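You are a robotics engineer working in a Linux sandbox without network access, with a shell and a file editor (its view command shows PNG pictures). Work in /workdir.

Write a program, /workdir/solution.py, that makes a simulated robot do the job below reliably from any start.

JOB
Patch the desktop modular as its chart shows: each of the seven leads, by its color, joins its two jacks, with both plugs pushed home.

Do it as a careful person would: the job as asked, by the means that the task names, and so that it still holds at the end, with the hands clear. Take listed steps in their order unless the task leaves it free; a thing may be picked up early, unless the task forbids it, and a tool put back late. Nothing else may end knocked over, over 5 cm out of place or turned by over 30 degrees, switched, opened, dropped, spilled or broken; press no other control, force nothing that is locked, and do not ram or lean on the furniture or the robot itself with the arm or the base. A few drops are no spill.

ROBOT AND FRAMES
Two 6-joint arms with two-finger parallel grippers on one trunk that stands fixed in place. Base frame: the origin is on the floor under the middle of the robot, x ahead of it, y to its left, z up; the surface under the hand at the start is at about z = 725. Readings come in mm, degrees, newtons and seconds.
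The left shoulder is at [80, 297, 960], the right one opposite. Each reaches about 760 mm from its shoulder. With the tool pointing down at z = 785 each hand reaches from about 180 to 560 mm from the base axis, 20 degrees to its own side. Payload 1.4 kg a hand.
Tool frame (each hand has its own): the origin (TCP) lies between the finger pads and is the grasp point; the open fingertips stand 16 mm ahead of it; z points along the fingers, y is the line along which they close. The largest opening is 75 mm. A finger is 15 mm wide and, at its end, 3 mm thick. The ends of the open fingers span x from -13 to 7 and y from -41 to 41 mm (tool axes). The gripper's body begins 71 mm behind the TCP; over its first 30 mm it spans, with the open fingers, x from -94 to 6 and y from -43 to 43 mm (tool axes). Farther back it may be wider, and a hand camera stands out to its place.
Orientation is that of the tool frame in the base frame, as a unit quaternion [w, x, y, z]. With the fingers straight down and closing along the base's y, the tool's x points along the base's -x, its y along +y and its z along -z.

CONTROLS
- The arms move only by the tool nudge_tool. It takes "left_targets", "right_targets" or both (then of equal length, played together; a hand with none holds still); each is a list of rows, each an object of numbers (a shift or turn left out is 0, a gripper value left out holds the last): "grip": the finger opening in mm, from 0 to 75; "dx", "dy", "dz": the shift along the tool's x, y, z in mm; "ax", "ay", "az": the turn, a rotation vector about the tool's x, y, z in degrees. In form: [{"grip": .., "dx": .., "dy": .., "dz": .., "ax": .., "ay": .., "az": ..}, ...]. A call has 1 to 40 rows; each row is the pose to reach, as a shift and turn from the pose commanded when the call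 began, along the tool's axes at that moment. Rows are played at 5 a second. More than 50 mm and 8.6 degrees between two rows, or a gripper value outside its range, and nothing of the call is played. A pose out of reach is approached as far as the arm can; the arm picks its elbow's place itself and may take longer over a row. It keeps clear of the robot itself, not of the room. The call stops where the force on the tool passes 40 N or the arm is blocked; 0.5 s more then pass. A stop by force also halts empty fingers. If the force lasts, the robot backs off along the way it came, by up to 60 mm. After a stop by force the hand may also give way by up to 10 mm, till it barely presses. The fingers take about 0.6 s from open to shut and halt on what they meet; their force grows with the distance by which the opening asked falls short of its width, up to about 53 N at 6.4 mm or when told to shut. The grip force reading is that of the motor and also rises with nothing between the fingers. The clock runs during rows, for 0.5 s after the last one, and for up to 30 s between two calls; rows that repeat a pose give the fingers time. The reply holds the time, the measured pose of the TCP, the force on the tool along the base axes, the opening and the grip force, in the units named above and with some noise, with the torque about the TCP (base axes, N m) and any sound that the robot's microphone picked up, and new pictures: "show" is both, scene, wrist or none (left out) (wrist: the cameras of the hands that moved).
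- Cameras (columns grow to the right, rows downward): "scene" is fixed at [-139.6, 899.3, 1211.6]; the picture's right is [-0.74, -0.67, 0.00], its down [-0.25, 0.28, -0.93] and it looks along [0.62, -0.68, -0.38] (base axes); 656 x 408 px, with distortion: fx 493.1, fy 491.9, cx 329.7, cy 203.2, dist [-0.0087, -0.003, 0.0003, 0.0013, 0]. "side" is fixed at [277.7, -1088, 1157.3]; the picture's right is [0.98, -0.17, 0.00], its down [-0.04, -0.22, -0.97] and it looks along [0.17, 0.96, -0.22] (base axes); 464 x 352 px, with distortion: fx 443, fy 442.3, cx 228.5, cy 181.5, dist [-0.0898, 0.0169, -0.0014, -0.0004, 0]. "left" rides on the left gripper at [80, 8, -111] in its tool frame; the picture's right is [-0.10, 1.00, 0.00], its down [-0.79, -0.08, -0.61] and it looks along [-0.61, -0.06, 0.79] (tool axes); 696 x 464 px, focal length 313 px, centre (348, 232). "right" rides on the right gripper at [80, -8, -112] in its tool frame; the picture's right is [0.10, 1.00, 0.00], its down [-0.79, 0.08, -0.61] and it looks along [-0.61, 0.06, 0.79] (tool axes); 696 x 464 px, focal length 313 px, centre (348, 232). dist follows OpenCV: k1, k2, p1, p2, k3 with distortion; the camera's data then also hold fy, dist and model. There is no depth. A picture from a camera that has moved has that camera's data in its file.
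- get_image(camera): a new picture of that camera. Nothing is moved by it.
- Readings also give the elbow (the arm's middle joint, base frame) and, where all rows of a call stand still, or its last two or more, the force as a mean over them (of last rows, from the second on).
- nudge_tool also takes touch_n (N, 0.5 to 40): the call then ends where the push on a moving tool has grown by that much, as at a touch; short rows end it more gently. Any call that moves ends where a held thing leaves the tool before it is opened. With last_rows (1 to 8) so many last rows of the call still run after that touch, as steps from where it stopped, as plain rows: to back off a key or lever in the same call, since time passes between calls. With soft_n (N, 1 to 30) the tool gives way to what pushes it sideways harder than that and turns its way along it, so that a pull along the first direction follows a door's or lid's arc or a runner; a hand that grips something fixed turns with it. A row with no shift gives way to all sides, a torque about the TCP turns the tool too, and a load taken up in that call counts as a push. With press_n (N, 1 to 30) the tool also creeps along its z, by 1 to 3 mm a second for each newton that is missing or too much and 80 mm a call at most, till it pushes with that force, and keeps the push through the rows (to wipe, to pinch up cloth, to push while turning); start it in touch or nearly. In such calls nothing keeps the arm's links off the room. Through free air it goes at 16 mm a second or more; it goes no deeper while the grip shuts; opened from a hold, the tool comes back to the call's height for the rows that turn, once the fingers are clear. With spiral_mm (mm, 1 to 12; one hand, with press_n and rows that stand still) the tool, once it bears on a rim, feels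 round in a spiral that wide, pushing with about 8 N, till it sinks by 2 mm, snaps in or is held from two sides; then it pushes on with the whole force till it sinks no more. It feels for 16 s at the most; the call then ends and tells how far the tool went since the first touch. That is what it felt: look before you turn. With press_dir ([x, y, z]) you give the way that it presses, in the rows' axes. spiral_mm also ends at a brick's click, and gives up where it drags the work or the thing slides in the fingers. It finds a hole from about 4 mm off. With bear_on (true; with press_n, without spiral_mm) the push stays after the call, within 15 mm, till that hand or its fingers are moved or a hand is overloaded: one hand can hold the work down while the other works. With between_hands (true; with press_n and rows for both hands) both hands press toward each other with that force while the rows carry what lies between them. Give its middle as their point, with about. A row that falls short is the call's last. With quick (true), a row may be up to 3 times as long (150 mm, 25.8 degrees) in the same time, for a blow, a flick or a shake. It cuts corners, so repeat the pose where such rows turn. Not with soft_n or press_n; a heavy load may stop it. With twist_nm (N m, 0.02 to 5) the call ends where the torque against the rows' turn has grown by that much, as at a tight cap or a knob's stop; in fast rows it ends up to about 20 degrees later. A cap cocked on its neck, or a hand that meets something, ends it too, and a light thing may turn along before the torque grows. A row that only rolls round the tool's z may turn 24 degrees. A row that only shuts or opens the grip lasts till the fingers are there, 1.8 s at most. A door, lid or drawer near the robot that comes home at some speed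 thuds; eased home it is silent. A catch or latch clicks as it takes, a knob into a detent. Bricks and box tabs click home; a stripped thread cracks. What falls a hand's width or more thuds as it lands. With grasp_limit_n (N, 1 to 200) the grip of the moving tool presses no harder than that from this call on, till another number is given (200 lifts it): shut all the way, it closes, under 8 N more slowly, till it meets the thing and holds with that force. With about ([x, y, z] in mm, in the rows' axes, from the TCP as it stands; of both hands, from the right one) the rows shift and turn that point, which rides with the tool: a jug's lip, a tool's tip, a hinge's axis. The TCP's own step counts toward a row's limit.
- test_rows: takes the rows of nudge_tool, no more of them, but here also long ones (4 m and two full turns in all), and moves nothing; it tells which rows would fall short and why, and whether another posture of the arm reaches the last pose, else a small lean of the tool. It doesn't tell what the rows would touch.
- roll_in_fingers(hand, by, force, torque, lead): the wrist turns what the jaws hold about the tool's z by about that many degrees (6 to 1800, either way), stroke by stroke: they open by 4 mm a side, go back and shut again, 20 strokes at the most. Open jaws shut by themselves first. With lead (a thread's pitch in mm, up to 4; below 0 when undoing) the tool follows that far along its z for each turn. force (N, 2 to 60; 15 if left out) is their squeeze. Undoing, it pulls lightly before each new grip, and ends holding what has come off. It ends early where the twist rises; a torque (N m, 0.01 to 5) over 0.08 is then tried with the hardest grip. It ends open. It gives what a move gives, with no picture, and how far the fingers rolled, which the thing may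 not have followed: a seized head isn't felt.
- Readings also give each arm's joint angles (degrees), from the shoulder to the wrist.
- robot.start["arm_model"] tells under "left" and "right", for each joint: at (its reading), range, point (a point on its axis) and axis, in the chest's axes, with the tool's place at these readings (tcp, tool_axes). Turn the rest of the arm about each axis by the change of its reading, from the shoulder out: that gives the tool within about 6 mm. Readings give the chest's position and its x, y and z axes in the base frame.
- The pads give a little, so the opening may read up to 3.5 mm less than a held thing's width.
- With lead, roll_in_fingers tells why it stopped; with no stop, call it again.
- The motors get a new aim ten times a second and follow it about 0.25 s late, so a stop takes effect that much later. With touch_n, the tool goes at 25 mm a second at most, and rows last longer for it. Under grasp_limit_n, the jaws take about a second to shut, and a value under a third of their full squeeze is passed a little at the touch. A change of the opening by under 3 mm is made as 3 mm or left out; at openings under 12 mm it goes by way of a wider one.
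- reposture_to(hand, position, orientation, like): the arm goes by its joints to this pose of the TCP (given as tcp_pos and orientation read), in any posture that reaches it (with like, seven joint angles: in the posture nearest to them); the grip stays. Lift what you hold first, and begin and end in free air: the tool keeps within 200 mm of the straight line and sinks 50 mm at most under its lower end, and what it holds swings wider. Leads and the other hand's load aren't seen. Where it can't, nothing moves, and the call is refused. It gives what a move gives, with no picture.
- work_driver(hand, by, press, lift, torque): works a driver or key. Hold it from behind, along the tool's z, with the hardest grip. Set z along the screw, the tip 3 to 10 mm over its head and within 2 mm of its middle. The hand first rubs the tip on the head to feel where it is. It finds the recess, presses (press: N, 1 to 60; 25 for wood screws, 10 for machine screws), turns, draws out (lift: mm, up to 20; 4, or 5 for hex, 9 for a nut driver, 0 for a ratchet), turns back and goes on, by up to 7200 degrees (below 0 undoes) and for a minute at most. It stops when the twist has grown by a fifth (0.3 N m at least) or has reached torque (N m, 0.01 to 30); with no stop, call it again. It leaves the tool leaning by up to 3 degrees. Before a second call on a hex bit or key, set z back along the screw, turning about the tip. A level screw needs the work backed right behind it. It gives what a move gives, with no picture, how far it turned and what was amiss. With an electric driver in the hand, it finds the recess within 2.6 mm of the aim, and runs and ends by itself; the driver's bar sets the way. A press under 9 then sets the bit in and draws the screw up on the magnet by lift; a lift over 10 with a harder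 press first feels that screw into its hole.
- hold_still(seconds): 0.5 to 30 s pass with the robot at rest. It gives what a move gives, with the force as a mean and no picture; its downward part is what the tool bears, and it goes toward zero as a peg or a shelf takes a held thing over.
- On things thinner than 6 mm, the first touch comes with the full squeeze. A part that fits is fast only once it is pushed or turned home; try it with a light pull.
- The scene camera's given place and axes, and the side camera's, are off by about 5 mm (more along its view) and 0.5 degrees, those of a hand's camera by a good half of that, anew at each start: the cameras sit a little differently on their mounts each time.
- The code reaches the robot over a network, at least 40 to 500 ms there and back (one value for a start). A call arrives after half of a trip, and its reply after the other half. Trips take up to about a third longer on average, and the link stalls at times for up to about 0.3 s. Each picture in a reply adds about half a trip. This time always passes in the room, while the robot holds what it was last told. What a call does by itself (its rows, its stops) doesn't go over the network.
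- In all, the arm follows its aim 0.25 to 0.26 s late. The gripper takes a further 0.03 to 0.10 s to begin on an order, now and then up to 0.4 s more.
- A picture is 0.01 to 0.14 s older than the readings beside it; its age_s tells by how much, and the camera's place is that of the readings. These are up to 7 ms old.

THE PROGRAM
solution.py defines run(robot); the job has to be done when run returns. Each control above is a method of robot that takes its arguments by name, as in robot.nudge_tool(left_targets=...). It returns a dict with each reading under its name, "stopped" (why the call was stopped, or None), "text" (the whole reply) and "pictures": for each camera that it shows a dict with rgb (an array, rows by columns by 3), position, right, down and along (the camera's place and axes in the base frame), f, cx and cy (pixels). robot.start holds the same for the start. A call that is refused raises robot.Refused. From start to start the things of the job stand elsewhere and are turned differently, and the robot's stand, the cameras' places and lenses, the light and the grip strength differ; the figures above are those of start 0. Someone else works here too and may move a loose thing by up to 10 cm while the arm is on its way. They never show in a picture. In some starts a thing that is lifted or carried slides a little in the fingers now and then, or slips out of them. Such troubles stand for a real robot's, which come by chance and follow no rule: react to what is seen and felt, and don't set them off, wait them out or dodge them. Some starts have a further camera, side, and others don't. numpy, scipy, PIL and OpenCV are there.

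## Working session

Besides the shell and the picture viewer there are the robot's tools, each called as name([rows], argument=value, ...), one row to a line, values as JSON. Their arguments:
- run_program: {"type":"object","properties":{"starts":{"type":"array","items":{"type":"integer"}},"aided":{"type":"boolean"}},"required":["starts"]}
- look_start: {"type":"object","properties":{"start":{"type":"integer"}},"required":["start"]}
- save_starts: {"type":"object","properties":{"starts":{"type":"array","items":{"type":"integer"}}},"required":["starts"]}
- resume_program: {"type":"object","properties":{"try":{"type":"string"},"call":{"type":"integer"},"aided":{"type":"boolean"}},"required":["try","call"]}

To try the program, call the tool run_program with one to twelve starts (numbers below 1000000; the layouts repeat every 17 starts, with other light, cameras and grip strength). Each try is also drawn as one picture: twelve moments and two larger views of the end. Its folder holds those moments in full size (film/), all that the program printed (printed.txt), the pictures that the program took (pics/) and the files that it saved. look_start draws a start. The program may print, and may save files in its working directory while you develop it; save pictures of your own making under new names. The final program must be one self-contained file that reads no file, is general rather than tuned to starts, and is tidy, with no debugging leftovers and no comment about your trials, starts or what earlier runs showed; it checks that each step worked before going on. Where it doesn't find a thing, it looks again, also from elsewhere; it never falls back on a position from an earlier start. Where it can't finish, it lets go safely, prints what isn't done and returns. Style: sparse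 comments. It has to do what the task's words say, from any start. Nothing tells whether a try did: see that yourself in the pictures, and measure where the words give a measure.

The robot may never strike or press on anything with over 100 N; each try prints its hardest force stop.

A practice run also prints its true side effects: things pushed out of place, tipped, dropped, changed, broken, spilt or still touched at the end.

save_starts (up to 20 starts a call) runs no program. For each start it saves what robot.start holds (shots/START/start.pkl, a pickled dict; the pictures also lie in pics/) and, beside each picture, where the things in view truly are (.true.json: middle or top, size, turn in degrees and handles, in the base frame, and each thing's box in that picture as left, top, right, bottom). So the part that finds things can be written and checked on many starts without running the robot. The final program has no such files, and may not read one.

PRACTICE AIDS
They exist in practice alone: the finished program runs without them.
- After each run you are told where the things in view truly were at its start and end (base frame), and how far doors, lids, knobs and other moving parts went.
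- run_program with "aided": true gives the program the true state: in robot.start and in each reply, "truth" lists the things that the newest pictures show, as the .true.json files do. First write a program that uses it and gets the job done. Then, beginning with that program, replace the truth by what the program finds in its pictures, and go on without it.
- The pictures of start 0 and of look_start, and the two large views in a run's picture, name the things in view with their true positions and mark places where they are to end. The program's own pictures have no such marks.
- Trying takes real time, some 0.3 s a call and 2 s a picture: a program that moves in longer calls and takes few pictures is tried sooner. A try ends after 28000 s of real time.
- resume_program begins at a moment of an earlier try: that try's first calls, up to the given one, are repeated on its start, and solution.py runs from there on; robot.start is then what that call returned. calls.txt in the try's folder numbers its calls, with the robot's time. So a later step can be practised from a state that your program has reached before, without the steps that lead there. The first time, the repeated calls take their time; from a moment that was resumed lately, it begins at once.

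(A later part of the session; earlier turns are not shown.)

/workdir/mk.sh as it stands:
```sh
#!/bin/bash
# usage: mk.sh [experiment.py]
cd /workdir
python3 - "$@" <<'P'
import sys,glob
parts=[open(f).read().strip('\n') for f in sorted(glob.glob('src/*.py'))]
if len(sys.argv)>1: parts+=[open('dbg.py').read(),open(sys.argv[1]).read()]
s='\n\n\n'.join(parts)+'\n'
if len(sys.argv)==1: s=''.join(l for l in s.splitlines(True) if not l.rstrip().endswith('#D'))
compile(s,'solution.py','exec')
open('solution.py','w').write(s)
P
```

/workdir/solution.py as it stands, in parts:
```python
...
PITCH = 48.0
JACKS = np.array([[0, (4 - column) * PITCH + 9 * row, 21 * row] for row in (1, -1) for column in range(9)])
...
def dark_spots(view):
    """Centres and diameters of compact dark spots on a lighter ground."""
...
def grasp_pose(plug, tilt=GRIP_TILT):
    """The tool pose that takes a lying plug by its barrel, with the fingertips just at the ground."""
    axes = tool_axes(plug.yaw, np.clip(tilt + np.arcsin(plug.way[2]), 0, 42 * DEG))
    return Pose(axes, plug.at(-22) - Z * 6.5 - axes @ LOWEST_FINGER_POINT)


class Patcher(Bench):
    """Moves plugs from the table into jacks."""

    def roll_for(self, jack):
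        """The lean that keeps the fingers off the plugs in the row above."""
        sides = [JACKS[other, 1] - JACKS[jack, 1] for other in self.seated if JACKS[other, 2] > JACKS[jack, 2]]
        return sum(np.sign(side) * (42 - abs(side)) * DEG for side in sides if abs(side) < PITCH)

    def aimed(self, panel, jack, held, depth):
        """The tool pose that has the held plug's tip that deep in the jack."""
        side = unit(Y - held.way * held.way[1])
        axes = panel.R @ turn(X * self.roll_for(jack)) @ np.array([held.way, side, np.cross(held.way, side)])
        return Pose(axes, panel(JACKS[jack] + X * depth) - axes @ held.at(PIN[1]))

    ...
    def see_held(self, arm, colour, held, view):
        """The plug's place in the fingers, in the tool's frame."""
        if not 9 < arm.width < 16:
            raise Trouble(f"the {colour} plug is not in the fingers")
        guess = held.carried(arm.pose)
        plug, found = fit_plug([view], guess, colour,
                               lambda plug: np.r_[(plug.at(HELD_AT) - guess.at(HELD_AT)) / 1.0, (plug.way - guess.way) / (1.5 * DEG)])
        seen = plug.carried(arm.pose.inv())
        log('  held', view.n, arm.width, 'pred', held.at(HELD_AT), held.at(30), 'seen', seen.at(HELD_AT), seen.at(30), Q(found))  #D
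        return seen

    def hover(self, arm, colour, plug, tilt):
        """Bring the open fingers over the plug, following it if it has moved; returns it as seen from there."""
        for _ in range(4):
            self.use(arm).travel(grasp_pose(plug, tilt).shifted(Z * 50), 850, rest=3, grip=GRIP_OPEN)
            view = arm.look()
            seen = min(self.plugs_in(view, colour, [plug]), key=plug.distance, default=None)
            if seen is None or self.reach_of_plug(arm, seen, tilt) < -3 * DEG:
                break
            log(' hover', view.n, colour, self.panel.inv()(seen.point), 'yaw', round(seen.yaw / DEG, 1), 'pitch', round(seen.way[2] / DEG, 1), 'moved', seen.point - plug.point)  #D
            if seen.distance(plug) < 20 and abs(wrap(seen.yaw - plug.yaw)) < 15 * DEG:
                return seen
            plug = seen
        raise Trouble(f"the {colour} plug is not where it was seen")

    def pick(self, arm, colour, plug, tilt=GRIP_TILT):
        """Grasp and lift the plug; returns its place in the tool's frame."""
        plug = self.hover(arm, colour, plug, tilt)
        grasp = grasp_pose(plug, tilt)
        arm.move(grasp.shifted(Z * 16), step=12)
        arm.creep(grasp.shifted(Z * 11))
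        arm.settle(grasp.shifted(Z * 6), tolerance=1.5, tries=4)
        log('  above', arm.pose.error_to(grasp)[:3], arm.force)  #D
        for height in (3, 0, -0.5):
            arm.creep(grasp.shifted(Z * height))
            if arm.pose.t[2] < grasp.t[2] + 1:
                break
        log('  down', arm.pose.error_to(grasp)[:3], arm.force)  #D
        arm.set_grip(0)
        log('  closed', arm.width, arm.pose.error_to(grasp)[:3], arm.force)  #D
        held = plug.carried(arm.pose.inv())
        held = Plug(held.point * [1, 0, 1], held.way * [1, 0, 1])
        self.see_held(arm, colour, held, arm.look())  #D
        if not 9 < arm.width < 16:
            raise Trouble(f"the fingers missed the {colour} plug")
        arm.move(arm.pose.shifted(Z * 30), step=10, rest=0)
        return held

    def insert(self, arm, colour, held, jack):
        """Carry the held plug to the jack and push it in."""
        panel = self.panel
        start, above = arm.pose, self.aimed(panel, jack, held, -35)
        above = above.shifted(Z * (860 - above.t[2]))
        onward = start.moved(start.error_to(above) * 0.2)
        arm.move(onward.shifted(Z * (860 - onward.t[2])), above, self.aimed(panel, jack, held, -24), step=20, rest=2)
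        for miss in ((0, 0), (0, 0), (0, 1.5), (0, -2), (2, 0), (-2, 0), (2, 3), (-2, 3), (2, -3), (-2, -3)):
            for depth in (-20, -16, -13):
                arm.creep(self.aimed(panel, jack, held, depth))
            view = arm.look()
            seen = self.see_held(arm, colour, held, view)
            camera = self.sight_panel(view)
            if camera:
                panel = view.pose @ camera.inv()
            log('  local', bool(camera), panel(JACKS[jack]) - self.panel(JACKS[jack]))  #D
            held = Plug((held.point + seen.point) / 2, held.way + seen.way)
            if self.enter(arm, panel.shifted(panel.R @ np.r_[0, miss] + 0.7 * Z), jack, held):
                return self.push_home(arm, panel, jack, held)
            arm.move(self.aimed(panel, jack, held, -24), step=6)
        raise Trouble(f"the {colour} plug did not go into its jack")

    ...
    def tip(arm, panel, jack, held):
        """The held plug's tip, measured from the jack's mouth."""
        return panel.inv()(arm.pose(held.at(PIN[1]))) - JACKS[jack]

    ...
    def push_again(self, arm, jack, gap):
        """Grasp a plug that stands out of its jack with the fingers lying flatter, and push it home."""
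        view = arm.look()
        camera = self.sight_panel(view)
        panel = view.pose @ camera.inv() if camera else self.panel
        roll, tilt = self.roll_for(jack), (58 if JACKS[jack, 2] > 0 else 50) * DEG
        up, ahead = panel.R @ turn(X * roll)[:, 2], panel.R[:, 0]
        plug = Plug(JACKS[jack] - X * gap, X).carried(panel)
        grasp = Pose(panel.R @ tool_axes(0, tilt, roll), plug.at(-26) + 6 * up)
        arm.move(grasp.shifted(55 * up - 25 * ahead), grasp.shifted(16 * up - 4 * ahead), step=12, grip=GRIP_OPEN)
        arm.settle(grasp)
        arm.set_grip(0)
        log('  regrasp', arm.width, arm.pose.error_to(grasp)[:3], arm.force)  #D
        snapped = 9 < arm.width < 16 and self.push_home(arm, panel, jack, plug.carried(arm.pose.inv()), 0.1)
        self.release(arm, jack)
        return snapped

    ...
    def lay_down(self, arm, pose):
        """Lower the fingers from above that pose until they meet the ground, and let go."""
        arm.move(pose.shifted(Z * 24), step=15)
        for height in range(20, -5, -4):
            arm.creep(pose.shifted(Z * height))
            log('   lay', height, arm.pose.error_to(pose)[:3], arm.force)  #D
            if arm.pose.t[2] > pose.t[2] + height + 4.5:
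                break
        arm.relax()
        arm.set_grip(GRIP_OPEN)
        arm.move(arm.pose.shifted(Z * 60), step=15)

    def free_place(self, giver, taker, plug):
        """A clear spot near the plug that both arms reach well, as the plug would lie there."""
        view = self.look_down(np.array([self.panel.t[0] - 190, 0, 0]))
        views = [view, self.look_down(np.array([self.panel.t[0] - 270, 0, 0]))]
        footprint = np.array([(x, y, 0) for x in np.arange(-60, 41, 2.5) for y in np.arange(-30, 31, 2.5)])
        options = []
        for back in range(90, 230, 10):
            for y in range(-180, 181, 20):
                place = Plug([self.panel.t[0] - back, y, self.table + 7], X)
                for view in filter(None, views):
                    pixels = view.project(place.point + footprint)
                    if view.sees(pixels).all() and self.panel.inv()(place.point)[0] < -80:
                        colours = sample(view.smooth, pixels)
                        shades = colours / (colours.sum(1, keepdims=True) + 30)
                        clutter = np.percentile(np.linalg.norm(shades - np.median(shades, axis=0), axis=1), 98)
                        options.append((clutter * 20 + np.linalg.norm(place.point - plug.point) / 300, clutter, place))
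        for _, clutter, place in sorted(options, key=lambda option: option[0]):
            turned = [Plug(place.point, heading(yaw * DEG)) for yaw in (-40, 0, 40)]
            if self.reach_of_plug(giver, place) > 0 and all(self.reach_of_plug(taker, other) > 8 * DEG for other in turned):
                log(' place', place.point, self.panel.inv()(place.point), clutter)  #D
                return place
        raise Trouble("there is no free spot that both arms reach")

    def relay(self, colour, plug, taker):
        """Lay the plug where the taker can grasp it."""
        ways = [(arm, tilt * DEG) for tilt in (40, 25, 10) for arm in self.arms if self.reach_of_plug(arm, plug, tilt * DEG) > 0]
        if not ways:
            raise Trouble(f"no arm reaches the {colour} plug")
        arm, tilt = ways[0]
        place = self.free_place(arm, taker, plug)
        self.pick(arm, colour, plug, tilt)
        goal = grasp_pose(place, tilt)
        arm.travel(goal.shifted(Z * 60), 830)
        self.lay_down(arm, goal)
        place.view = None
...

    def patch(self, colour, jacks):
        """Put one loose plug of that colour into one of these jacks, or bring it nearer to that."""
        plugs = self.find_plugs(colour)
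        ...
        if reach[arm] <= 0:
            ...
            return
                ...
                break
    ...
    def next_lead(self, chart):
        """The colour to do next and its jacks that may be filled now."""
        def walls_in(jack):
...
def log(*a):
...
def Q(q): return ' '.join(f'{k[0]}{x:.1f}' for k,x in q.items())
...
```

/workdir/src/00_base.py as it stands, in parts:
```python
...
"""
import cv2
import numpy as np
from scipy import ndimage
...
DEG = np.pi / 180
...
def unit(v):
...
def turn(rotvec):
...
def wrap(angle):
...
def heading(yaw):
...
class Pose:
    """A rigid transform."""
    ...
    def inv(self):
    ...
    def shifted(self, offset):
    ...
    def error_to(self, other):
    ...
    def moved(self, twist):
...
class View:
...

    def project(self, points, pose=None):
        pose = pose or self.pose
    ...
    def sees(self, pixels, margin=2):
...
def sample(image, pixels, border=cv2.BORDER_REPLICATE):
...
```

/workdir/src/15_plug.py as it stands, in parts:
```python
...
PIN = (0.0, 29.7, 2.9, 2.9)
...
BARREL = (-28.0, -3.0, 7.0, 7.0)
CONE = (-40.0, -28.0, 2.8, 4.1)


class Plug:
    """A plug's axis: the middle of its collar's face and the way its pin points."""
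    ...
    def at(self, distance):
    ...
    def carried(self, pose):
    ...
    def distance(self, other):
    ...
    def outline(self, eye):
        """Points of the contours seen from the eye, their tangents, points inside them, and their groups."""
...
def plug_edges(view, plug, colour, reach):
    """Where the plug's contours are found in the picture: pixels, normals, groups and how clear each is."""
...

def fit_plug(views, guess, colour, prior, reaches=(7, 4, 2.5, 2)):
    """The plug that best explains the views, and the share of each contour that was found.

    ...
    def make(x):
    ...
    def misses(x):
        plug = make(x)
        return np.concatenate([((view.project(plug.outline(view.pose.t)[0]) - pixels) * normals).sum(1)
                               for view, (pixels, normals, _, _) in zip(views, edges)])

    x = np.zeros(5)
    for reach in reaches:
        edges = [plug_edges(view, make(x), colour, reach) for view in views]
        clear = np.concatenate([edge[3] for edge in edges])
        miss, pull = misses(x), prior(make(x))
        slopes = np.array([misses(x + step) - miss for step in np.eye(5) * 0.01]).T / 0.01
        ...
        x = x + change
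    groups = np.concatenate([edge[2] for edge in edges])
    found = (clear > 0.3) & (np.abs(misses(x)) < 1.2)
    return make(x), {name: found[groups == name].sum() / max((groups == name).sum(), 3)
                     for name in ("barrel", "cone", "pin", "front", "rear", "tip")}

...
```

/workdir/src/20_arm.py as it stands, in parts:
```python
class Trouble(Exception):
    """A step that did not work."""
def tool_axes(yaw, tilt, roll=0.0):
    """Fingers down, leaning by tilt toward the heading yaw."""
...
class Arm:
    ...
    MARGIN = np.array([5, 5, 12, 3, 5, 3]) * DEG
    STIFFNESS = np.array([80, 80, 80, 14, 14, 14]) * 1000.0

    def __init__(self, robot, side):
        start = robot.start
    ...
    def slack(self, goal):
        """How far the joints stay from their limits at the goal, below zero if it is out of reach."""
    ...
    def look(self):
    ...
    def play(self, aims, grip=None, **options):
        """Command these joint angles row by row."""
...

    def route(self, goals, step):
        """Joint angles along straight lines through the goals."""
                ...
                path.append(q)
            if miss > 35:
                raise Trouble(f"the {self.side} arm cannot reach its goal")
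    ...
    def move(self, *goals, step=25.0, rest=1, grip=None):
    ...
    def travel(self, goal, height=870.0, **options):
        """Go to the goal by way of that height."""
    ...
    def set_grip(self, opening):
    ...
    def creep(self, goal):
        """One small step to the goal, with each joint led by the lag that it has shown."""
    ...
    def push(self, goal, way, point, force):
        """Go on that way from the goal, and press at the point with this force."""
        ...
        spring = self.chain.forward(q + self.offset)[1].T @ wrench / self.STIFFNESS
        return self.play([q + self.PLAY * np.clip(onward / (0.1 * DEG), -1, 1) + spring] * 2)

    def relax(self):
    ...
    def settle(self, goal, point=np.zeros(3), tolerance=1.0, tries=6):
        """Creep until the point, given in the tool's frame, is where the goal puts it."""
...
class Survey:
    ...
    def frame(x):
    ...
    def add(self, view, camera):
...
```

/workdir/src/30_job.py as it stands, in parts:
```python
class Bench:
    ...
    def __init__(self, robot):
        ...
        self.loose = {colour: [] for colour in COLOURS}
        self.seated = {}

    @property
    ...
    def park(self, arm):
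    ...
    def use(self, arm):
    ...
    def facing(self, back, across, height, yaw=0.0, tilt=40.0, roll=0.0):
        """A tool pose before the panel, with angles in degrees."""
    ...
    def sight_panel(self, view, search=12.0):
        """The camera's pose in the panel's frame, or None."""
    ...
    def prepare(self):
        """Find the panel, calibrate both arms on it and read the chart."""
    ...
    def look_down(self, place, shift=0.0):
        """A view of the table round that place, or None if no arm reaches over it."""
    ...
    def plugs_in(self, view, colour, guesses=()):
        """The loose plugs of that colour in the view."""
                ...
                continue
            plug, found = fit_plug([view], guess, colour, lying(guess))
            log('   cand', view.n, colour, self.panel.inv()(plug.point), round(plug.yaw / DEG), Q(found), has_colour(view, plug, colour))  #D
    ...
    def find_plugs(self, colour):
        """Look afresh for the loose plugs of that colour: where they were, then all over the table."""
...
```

View /workdir/v/a.png

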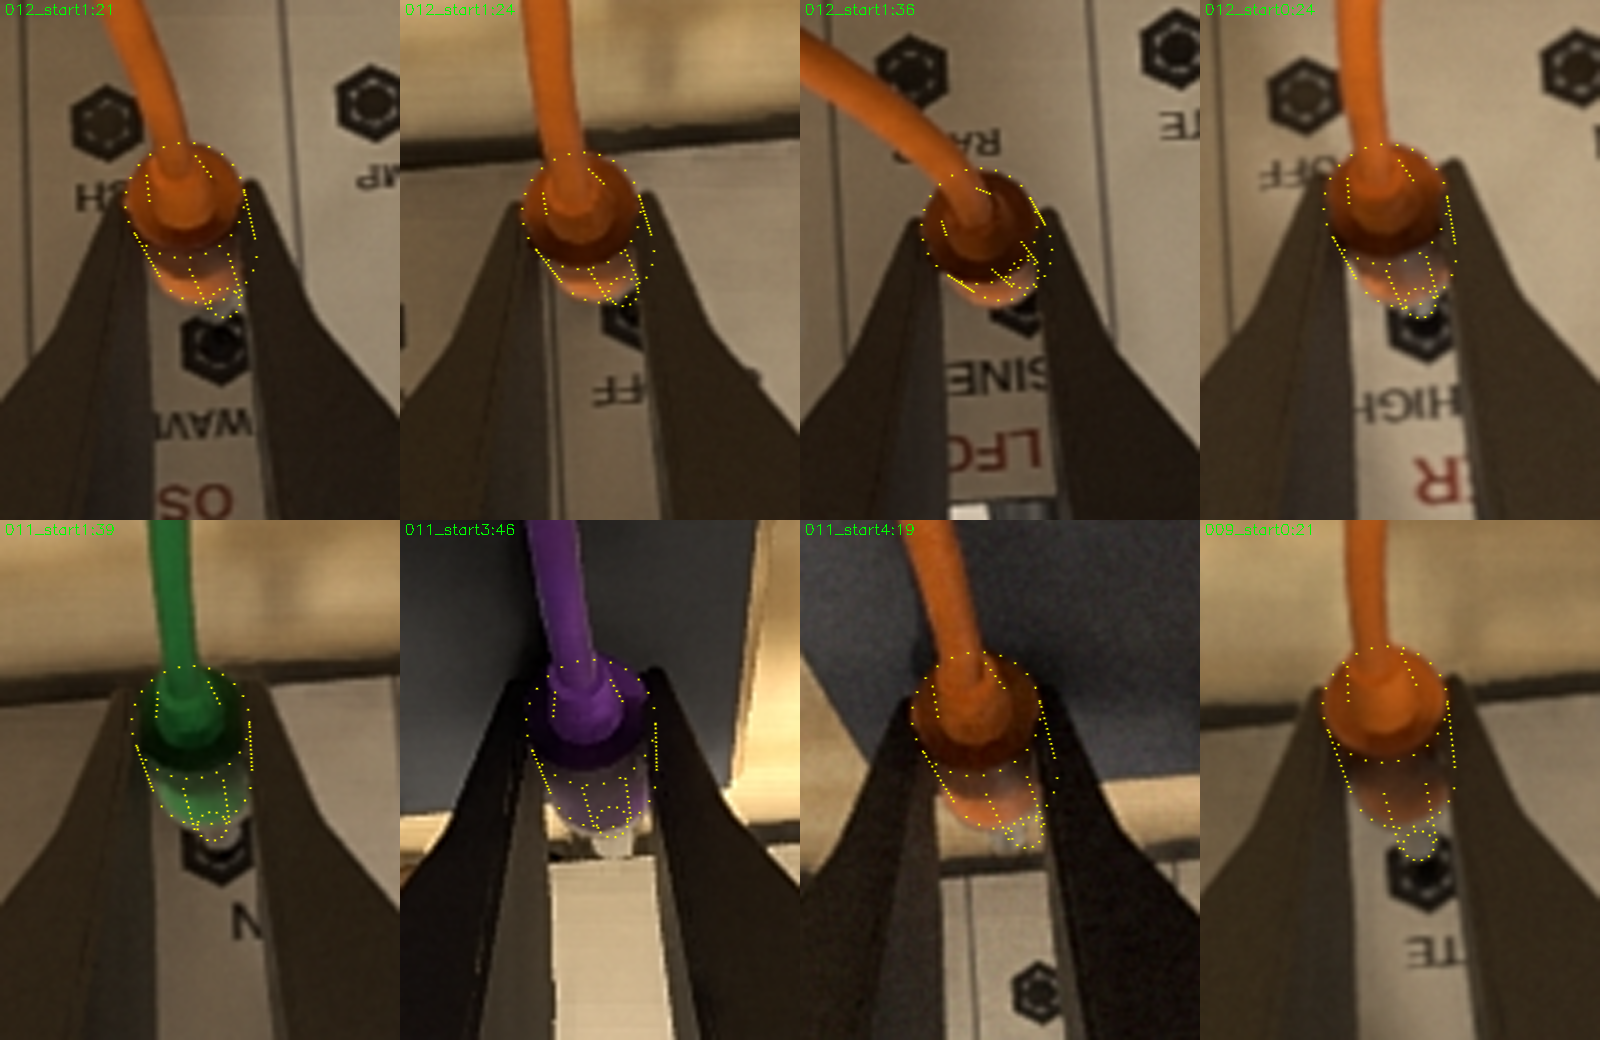

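```bash
cd /workdir && python3 - <<'P'
def sub(f,a,b,n=1):
    s=open(f).read(); assert s.count(a)>=1,(f,a); open(f,'w').write(s.replace(a,b,n))
f='src/15_plug.py'
sub(f,"def fit_plug(views, guess, colour, prior, reaches=(7, 4, 2.5, 2)):\n    \"\"\"The plug that best explains the views,","def fit_plug(view, guess, colour, prior, reaches=(7, 4, 2.5, 2), contours=CONTOURS):\n    \"\"\"The plug that best explains the view,")
sub(f,'''        plug = make(x)
        return np.concatenate([((view.project(plug.outline(view.pose.t)[0]) - pixels) * normals).sum(1)
                               for view, (pixels, normals, _, _) in zip(views, edges)])
''','''        return ((view.project(make(x).outline(view.pose.t)[0]) - pixels) * normals).sum(1)
''')
sub(f,'''        edges = [plug_edges(view, make(x), colour, reach) for view in views]
        clear = np.concatenate([edge[3] for edge in edges])
''','''        pixels, normals, groups, clear = plug_edges(view, make(x), colour, reach)
        clear *= np.isin(groups, contours)
''')
sub(f,'''    groups = np.concatenate([edge[2] for edge in edges])
''','')
sub(f,'''max((groups == name).sum(), 3)
                     for name in ("barrel", "cone", "pin", "front", "rear", "tip")}''','''max((groups == name).sum(), 3) for name in contours}''')
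sub(f,"CONE = (-40.0, -28.0, 2.8, 4.1)\n","CONE = (-40.0, -28.0, 2.8, 4.1)\nCONTOURS = (\"barrel\", \"cone\", \"pin\", \"front\", \"rear\", \"tip\")\n")
sub('src/30_job.py',"fit_plug([view],","fit_plug(view,")
f='src/20_arm.py'
sub(f,'''        return self.play([q + self.PLAY * np.clip(onward / (0.1 * DEG), -1, 1) + spring] * 2)
''','''        spring *= min(1, self.MOST_LAG / (np.abs(spring).max() + 1e-9))
        return self.play([q + self.PLAY * np.clip(onward / (0.1 * DEG), -1, 1) + spring] * 2)
''')
sub(f,"14, 14, 14]) * 1000.0\n","14, 14, 14]) * 1000.0\n    MOST_LAG = 17 * DEG\n")
P
cat > src/40_patch.py <<'E'
GRIP_OPEN = 26.0
GRIP_TILT = 33 * DEG
HELD_AT = -20.0
HOME_WITHIN = 1.0
LOWEST_FINGER_POINT = np.array([5.0, 0, 16])


def grasp_pose(plug, tilt=GRIP_TILT):
    """The tool pose that takes a lying plug by its barrel, with the fingertips just at the ground."""
    axes = tool_axes(plug.yaw, np.clip(tilt + np.arcsin(plug.way[2]), 0, 40 * DEG))
    return Pose(axes, plug.at(-22) - Z * 6.5 - axes @ LOWEST_FINGER_POINT)


def holds_plug(arm):
    return 9 < arm.width < 16


class Patcher(Bench):
    """Moves plugs from the table into jacks."""

    def roll_for(self, jack):
        """The lean that keeps the fingers off the plugs in the row above."""
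        sides = [JACKS[other, 1] - JACKS[jack, 1] for other in self.seated if JACKS[other, 2] > JACKS[jack, 2]]
        return sum(np.sign(side) * (42 - abs(side)) * DEG for side in sides if abs(side) < PITCH)

    def aimed(self, panel, jack, held, depth):
        """The tool pose that has the held plug's tip that deep in the jack."""
        side = unit(Y - held.way * held.way[1])
        axes = panel.R @ turn(X * self.roll_for(jack)) @ np.array([held.way, side, np.cross(held.way, side)])
        return Pose(axes, panel(JACKS[jack] + X * depth) - axes @ held.at(PIN[1]))

    @staticmethod
    def tip(arm, panel, jack, held):
        """The held plug's tip, measured from the jack's mouth."""
        return panel.inv()(arm.pose(held.at(PIN[1]))) - JACKS[jack]

    def reach_of_jack(self, arm, jack):
        plug = Plug([0, 0, 0], X)
        held = plug.carried(grasp_pose(plug).inv())
        return min(arm.slack(self.aimed(self.panel, jack, held, 25)), arm.slack(self.aimed(self.panel, jack, held, -25).shifted(Z * 80)),
                   arm.slack(self.flat_grasp(self.panel, jack, -5, 0)))

    @staticmethod
    def reach_of_plug(arm, plug, tilt=GRIP_TILT):
        return min(arm.slack(grasp_pose(plug, tilt).shifted(Z * height)) for height in (0, 70))

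    def hover(self, arm, colour, plug, tilt):
        """Bring the open fingers over the plug, following it if it has moved; returns it as seen from there."""
        for _ in range(4):
            self.use(arm).travel(grasp_pose(plug, tilt).shifted(Z * 50), 850, rest=3, grip=GRIP_OPEN)
            view = arm.look()
            seen = min(self.plugs_in(view, colour, [plug]), key=plug.distance, default=None)
            if seen is None or self.reach_of_plug(arm, seen, tilt) < -3 * DEG:
                break
            log(' hover', view.n, colour, self.panel.inv()(seen.point), 'yaw', round(seen.yaw / DEG, 1), 'pitch', round(seen.way[2] / DEG, 1), 'moved', seen.point - plug.point)  #D
            if seen.distance(plug) < 20 and abs(wrap(seen.yaw - plug.yaw)) < 15 * DEG:
                return seen
            plug = seen
        raise Trouble(f"the {colour} plug is not where it was seen")

    def pick(self, arm, colour, plug, tilt=GRIP_TILT):
        """Grasp and lift the plug; returns its place in the tool's frame."""
        plug = self.hover(arm, colour, plug, tilt)
        grasp = self.picked_at = grasp_pose(plug, tilt)
        arm.move(grasp.shifted(Z * 16), step=12)
        arm.creep(grasp.shifted(Z * 11))
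        arm.settle(grasp.shifted(Z * 6), tolerance=1.5, tries=4)
        log('  above', arm.pose.error_to(grasp)[:3], arm.force)  #D
        for height in (3, 0, -0.5):
            arm.creep(grasp.shifted(Z * height))
            if arm.pose.t[2] < grasp.t[2] + 1:
                break
        log('  down', arm.pose.error_to(grasp)[:3], arm.force)  #D
        arm.set_grip(0)
        log('  closed', arm.width, arm.pose.error_to(grasp)[:3], arm.force)  #D
        if not holds_plug(arm):
            raise Trouble(f"the fingers missed the {colour} plug")
        held = plug.carried(arm.pose.inv())
        held = Plug(held.point * [1, 0, 1], held.way * [1, 0, 1])
        self.see_held(arm, colour, held, arm.look())  #D
        arm.move(arm.pose.shifted(Z * 30), step=10, rest=0)
        return held

    def see_held(self, arm, colour, held, view):
        """The plug's place in the fingers, in the tool's frame."""
        if not holds_plug(arm):
            raise Trouble(f"the {colour} plug has slipped out of the fingers")
        view = view.from_pose(arm.mount)

        def prior(plug):
            return np.r_[(plug.at(HELD_AT) - held.at(HELD_AT)) / [1.5, 0.3, 1.5], (plug.way - held.way) / [2, 0.4, 2] / DEG]

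        seen, found = fit_plug(view, held, colour, prior, contours=("front", "rear", "tip"))
        log('  held', view.n, arm.width, 'pred', held.at(HELD_AT), held.at(30), 'seen', seen.at(HELD_AT), seen.at(30), Q(found))  #D
        return Plug(seen.point * [1, 0, 1], seen.way * [1, 0, 1])

    def local_panel(self, view):
        """The panel's pose as the arm's readings have it near the view's place."""
        camera = self.sight_panel(view)
        log('  local', bool(camera), camera and (view.pose @ camera.inv())(camera.t * [0, 1, 0]) - self.panel(camera.t * [0, 1, 0]))  #D
        return view.pose @ camera.inv() if camera else self.panel

    def insert(self, arm, colour, held, jack):
        """Carry the held plug to the jack and push it in far enough to stay there."""
        panel, start = self.panel, arm.pose
        above = self.aimed(panel, jack, held, -35)
        above = above.shifted(Z * (860 - above.t[2]))
        onward = start.moved(start.error_to(above) * 0.2)
        arm.move(onward.shifted(Z * (860 - onward.t[2])), above, self.aimed(panel, jack, held, -24), step=20, rest=2)
        for miss in ((0, 0), (0, 0), (2, 0), (-2, 0), (0, 3), (0, -3), (3.5, 1.5), (-3.5, 1.5)):
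            for depth in (-20, -16, -13):
                arm.creep(self.aimed(panel, jack, held, depth))
            view = arm.look()
            seen, panel = self.see_held(arm, colour, held, view), self.local_panel(view)
            if self.enter(arm, panel.shifted(panel.R @ np.r_[0, miss] + 1.3 * Z), jack, seen):
                self.push_in(arm, panel, jack, seen, 15, 0.0)
                return
            arm.move(self.aimed(panel, jack, held, -24), step=6)
        raise Trouble(f"the {colour} plug did not go into its jack")

    def enter(self, arm, panel, jack, held):
        """Bring the tip gently into the jack, sliding it over the mouth if it lands beside; tells whether it went in."""
        def tip():
            return self.tip(arm, panel, jack, held)

        def press(force, sideways=np.zeros(3), drag=0.0):
            way = panel.R @ sideways if sideways.any() else panel.R[:, 0]
            arm.push(arm.pose.shifted(panel.R @ sideways), way, arm.pose(held.at(PIN[1])), panel.R @ (force * X + drag * sideways))
            log('   press', force, drag, tip(), arm.force)  #D

        for depth in (-10, -7.5, -5, -2.5, 0):
            arm.creep(self.aimed(panel, jack, held, depth))
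            log('   creep', depth, tip(), arm.force)  #D
        press(3)
        rim, drag = min(tip()[0], 0.5), 0.5
        way = Z if tip()[2] < 1 else -Z
        for _ in range(6):
            before = tip()
            if before[0] > rim + 2 or before @ way > 2.5:
                break
            press(3, way, drag)
            drag += (tip() - before) @ way < 0.5
        for force in (3, 5, 6):
            if tip()[0] < 5:
                press(force)
        log('  ENTER', tip()[0] > 4, tip())  #D
        if tip()[0] > 4:
            return True
        arm.relax()
        return False

    def push_in(self, arm, panel, jack, held, most, slope):
        """Push the held plug on with growing force; tells whether it snapped home. A downward slope spares the weak wrist."""
        ahead, snaps, force = panel.R[:, 0], arm.snaps, 5.0
        for _ in range(30):
            depth = self.tip(arm, panel, jack, held)[0]
            goal = self.aimed(panel, jack, held, depth + 3 - 0.15 * force)
            went = arm.push(goal, ahead, panel(JACKS[jack]), force * (ahead - slope * Z))
            log('   home', force, self.tip(arm, panel, jack, held), arm.force, (arm.aim - arm.q) / DEG if went else None)  #D
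            force += 2.5 * (self.tip(arm, panel, jack, held)[0] < depth + 1.2)
            if not went or arm.snaps > snaps or force > most:
                break
        arm.relax()
        log('  HOME', arm.snaps > snaps, jack, force, self.tip(arm, panel, jack, held), arm.force)  #D
        return arm.snaps > snaps

    def release(self, arm, jack):
        arm.set_grip(GRIP_OPEN - 4)
        pose, ahead = arm.pose, self.panel.R[:, 0]
        up = self.panel.R @ turn(X * self.roll_for(jack))[:, 2]
        arm.move(pose.shifted(20 * up - 14 * ahead), pose.shifted(70 * up - 35 * ahead), step=12, rest=0)

    def flat_grasp(self, panel, jack, gap, flatter):
        """A grasp of a plug that stands in its jack, with the fingers lying flat enough for a firm push."""
        roll, tilt = self.roll_for(jack), (58 if JACKS[jack, 2] > 0 else 50) + flatter
        return panel @ Pose(tool_axes(0, tilt * DEG, roll), JACKS[jack] + turn(X * roll) @ [-gap - 26, 0, 6])

    def push_home(self, arm, panel, jack, gap, attempt):
        """Grasp the plug anew and push it home; tells whether it snapped."""
        grasp = self.flat_grasp(panel, jack, gap, 2 * attempt)
        up, ahead = panel.R @ turn(X * self.roll_for(jack))[:, 2], panel.R[:, 0]
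        arm.move(grasp.shifted(70 * up - 30 * ahead), grasp.shifted(16 * up - 4 * ahead), step=14, grip=GRIP_OPEN)
        arm.settle(grasp)
        arm.set_grip(0)
        log('  regrasp', arm.width, arm.pose.error_to(grasp)[:3], arm.force)  #D
        held = Plug(JACKS[jack] - X * gap, X).carried(arm.pose.inv() @ panel)
        snapped = holds_plug(arm) and self.push_in(arm, panel, jack, held, 25, 0.1 + 0.05 * attempt)
        self.release(arm, jack)
        return snapped

    def gap(self, view, panel, jack):
        """How far the collar of that jack's plug stands from the panel, or None if it is not made out."""
        view = view.from_pose(panel.inv() @ view.pose)
        fits = [fit_plug(view, Plug(JACKS[jack] - X * gap, X), self.seated[jack],
                         lambda plug: np.r_[(plug.point[0] + gap) / 10, (plug.at(10) - JACKS[jack])[1:] / 0.7, plug.way[1:] / 0.03])
                for gap in (0, 6, 12, 19)]
        plug, found = max(fits, key=lambda fit: sum(fit[1][part] for part in ("barrel", "front", "rear", "cone")))
        log(' GAP', view.n, self.seated[jack], jack, plug.point - JACKS[jack], Q(found), self.is_empty(view, jack))  #D
        return -plug.point[0] if found["barrel"] > 0.5 and found["front"] + found["rear"] + found["cone"] > 1.6 else None

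    @staticmethod
    def is_empty(view, jack):
        return any(np.linalg.norm(dark_spots(view)[:, :2] - view.project(JACKS[jack]), axis=1) < 2.5)

    def inspect(self, arm, jack):
        """The gap of that jack's plug, or None if no view shows it, and the panel's pose there."""
        panel, empty = self.panel, 0
        for aside, height, yaw in ((0, 875, 0), (45, 880, -15), (-45, 880, 15), (0, 905, 0)):
            goal = self.facing(70, JACKS[jack, 1] + aside, height, yaw, 30)
            if arm.slack(goal) < 0:
                continue
            self.use(arm).travel(goal, rest=3, grip=60)
            view = arm.look()
            panel = self.local_panel(view)
            gap = self.gap(view, panel, jack)
            if gap is not None:
                return gap, panel
            empty += self.is_empty(view.from_pose(panel.inv() @ view.pose), jack)
        if empty:
            raise Trouble(f"the {self.seated.pop(jack)} plug has come out of its jack")
        return None, panel

    def secure(self, arm, jack):
        """Push that jack's plug home, until it is seen to be."""
        for attempt in range(5):
            gap, panel = self.inspect(arm, jack)
            if jack in self.home if gap is None else gap < HOME_WITHIN:
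                self.home.add(jack)
                return
            self.home.discard(jack)
            if attempt < 4 and self.push_home(arm, panel, jack, 12 if gap is None else gap, attempt):
                self.home.add(jack)
        raise Trouble(f"a {self.seated[jack]} plug does not go home")

    def lay_down(self, arm, pose):
        """Lower the fingers from above that pose until they meet the ground, and let go."""
        arm.travel(pose.shifted(Z * 24), 840)
        for height in range(20, -5, -4):
            arm.creep(pose.shifted(Z * height))
            log('   lay', height, arm.pose.error_to(pose)[:3], arm.force)  #D
            if arm.pose.t[2] > pose.t[2] + height + 4.5:
                break
        arm.relax()
        arm.set_grip(GRIP_OPEN)
        arm.move(arm.pose.shifted(Z * 60), step=15)

    def free_place(self, giver, tilt, taker, plug):
        """A clear spot near the plug that both arms reach well, as the plug would lie there."""
        views = [self.look_down(np.array([self.panel.t[0] - back, 0, 0])) for back in (110, 190)]
        footprint = np.array([(x, y, 0) for x in np.arange(-60, 41, 2.5) for y in np.arange(-30, 31, 2.5)])
        options = []
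        for back in range(70, 230, 10):
            for y in range(-200, 201, 20):
                place = Plug([self.panel.t[0] - back, y, self.table + 7], X)
                for view in filter(None, views):
                    pixels = view.project(place.point + footprint)
                    if view.sees(pixels).all() and self.panel.inv()(place.point)[0] < -80:
                        colours = sample(view.smooth, pixels)
                        shades = colours / (colours.sum(1, keepdims=True) + 30)
                        clutter = np.percentile(np.linalg.norm(shades - np.median(shades, axis=0), axis=1), 98)
                        options.append((clutter * 20 + place.distance(plug) / 300, clutter, place))
        for _, clutter, place in sorted(options, key=lambda option: option[0]):
            turned = [Plug(place.point, heading(yaw * DEG)) for yaw in (-40, 0, 40)]
            if self.reach_of_plug(giver, place, tilt) > 0 and all(self.reach_of_plug(taker, other) > 5 * DEG for other in turned):
                log(' place', place.point, self.panel.inv()(place.point), clutter)  #D
                return place
        raise Trouble("there is no free spot that both arms reach")

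    def relay(self, colour, plug, taker):
        """Lay the plug where the taker can grasp it."""
        ways = [(min(self.reach_of_plug(arm, plug, tilt), 12 * DEG) + 0.1 * tilt, arm, tilt)
                for tilt in (GRIP_TILT, 22 * DEG, 10 * DEG) for arm in self.arms]
        _, arm, tilt = max(ways, key=lambda way: way[0])
        if self.reach_of_plug(arm, plug, tilt) < -3 * DEG:
            raise Trouble(f"no arm reaches the {colour} plug")
        place = self.free_place(arm, tilt, taker, plug)
        self.pick(arm, colour, plug, tilt)
        self.lay_down(arm, grasp_pose(place, tilt))
        self.loose[colour] = [place] + [other for other in self.loose[colour] if other is not plug]

    def patch(self, colour, jacks):
        """Put one loose plug of that colour into one of these jacks, or bring it nearer to that."""
        plugs = self.find_plugs(colour)
        plug = min(plugs, key=lambda plug: abs(self.panel.inv()(plug.point)[1] - JACKS[jacks, 1].mean()))
        spans = {jack: max(np.linalg.norm(self.panel(JACKS[jack])[:2] - other.point[:2]) for other in plugs) for jack in jacks}
        jack = max(jacks, key=lambda jack: spans[jack] if spans[jack] < 290 else -spans[jack])
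        reach = {arm: min(self.reach_of_jack(arm, jack), self.reach_of_plug(arm, plug)) for arm in self.arms}
        arm = max(self.arms, key=lambda arm: min(reach[arm], 20 * DEG) + 5 * DEG * (arm is self.active and reach[arm] > 0))
        log('PATCH', round(arm.reply.get('clock', 0)), colour, jack, arm.side, self.panel.inv()(plug.point), round(plug.yaw / DEG), [round(r / DEG) for r in reach.values()], 'roll', round(self.roll_for(jack) / DEG))  #D
        if reach[arm] <= 0:
            self.relay(colour, plug, self.arm_for(jack))
            return
        self.insert(arm, colour, self.pick(arm, colour, plug), jack)
        self.loose[colour] = [other for other in plugs if other is not plug] or [plug]
        self.seated[jack] = colour
        self.home.discard(jack)
        self.release(arm, jack)
        self.secure(arm, jack)

    def arm_for(self, jack):
        return max(self.arms, key=lambda arm: self.reach_of_jack(arm, jack))

    def recover(self):
        """Lay a held plug back where it was taken, and raise the open hand."""
        arm = self.active
        try:
            arm.relax()
            if holds_plug(arm) and self.picked_at:
                arm.move(arm.pose.shifted(-20 * self.panel.R[:, 0]), step=10)
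                self.lay_down(arm, self.picked_at)
        except Trouble as trouble:
            print(trouble)
        arm.set_grip(GRIP_OPEN)
        arm.play(arm.route([arm.pose.shifted(Z * max(10, 860 - arm.pose.t[2]))], 15, np.inf)[1:])

    def next_lead(self, chart):
        """The colour to do next and its jacks that may be filled now."""
        def walls_in(jack):
            above = set(self.seated) | {jack}
            return any(lower not in self.seated and {lower - 9, lower - 8} <= above for lower in chart if 9 <= lower < 17)

        def urgency(colour):
            places = [abs(self.panel.inv()(plug.point)[1]) for plug in self.loose[colour]]
            return self.setbacks[colour] // 3, any(map(walls_in, jacks[colour])), colour not in self.seated.values(), min(places, default=500)

        jacks = {}
        for jack, colour in chart.items():
            if jack not in self.seated:
                jacks.setdefault(colour, []).append(jack)
        colour = min((colour for colour in jacks if not all(map(walls_in, jacks[colour]))), key=urgency, default=next(iter(jacks)))
        return colour, [jack for jack in jacks[colour] if not walls_in(jack)] or jacks[colour]

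    def review(self):
        """Look over all plugs once more; those that do not seem home are no longer counted as such."""
        gaps = {jack: [] for jack in self.seated}
        for across in (-140, -50, 50, 140):
            goal = self.facing(75, across, 885, 0, 30)
            arm = self.use(max(self.arms, key=lambda arm: min(arm.slack(goal), 5 * DEG) + DEG * (arm is self.active)))
            arm.travel(goal, rest=3, grip=75)
            view = arm.look()
            panel = self.local_panel(view)
            for jack in gaps:
                gap = self.gap(view, panel, jack) if abs(JACKS[jack, 1] - across) < 100 else None
                gaps[jack] += [] if gap is None else [gap]
        log('REVIEW', {jack: np.round(seen, 1).tolist() for jack, seen in gaps.items()})  #D
        return [jack for jack, seen in gaps.items() if not seen or np.median(seen) > HOME_WITHIN]

    def work(self):
        self.chart = chart = self.prepare()
        doubtful, reviews = [], 0
        for _ in range(60):
            colour = None
            try:
                if len(self.seated) < len(chart):
                    colour, jacks = self.next_lead(chart)
                    self.patch(colour, jacks)
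                elif doubtful:
                    jack = doubtful.pop()
                    if jack in self.seated:
                        self.secure(self.arm_for(jack), jack)
                elif reviews == 0 or reviews < 3 and self.active.closings > closings:
                    doubtful, reviews, closings = self.review(), reviews + 1, self.active.closings
                else:
                    return
            except Trouble as trouble:
                log('TROUBLE', trouble)  #D
                self.setbacks[colour] += 1
                self.recover()
                if sum(self.setbacks.values()) > 6:
                    raise
E
python3 - <<'P'
def sub(f,a,b,n=1):
    s=open(f).read(); assert s.count(a)>=1,(f,a); open(f,'w').write(s.replace(a,b,n))
import os; os.chdir('/workdir')
sub('src/00_base.py',"import cv2\n","import copy\nfrom collections import Counter\n\nimport cv2\n")
sub('src/00_base.py',"    def project(self, points, pose=None):",'''    def from_pose(self, pose):
        """The same picture, with its camera's pose given in another frame."""
        view = copy.copy(self)
        view.pose = pose
        return view

    def project(self, points, pose=None):''')
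sub('src/30_job.py',"        self.seated = {}\n","        self.chart, self.seated, self.home = {}, {}, set()\n        self.setbacks, self.picked_at, self.grasps = Counter(), None, 0\n")
sub('src/20_arm.py',"def route(self, goals, step):","def route(self, goals, step, tolerance=35.0):")
sub('src/20_arm.py',"if miss > 35:","if miss > tolerance:")
f='src/40_patch.py'
sub(f,"self.active.closings > closings","self.grasps > grasps")
sub(f,"doubtful, reviews, closings = self.review(), reviews + 1, self.active.closings","doubtful, reviews, grasps = self.review(), reviews + 1, self.grasps")
sub(f,"doubtful, reviews = [], 0","doubtful, reviews, grasps = [], 0, -1")
sub(f,"elif reviews == 0 or reviews < 3 and","elif reviews < 3 and")
sub(f,"        arm.settle(grasp)\n        arm.set_grip(0)\n","        arm.settle(grasp)\n        arm.set_grip(0)\n        self.grasps += 1\n")
P
cat > e12.py <<'E'
def run(robot):
    J=Patcher(robot)
    try:
        try: J.work()
        except Trouble as t: log('GAVE UP',t)
        J.park(J.active)
        print(len(J.seated),len(J.home),dict(J.setbacks))
    except Exception: log(traceback.format_exc()); print('crash')
E
./mk.sh e12.py; python3 -m pyflakes solution.py 2>&1 | head
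```

```text
python3.13: No module named pyflakes
```

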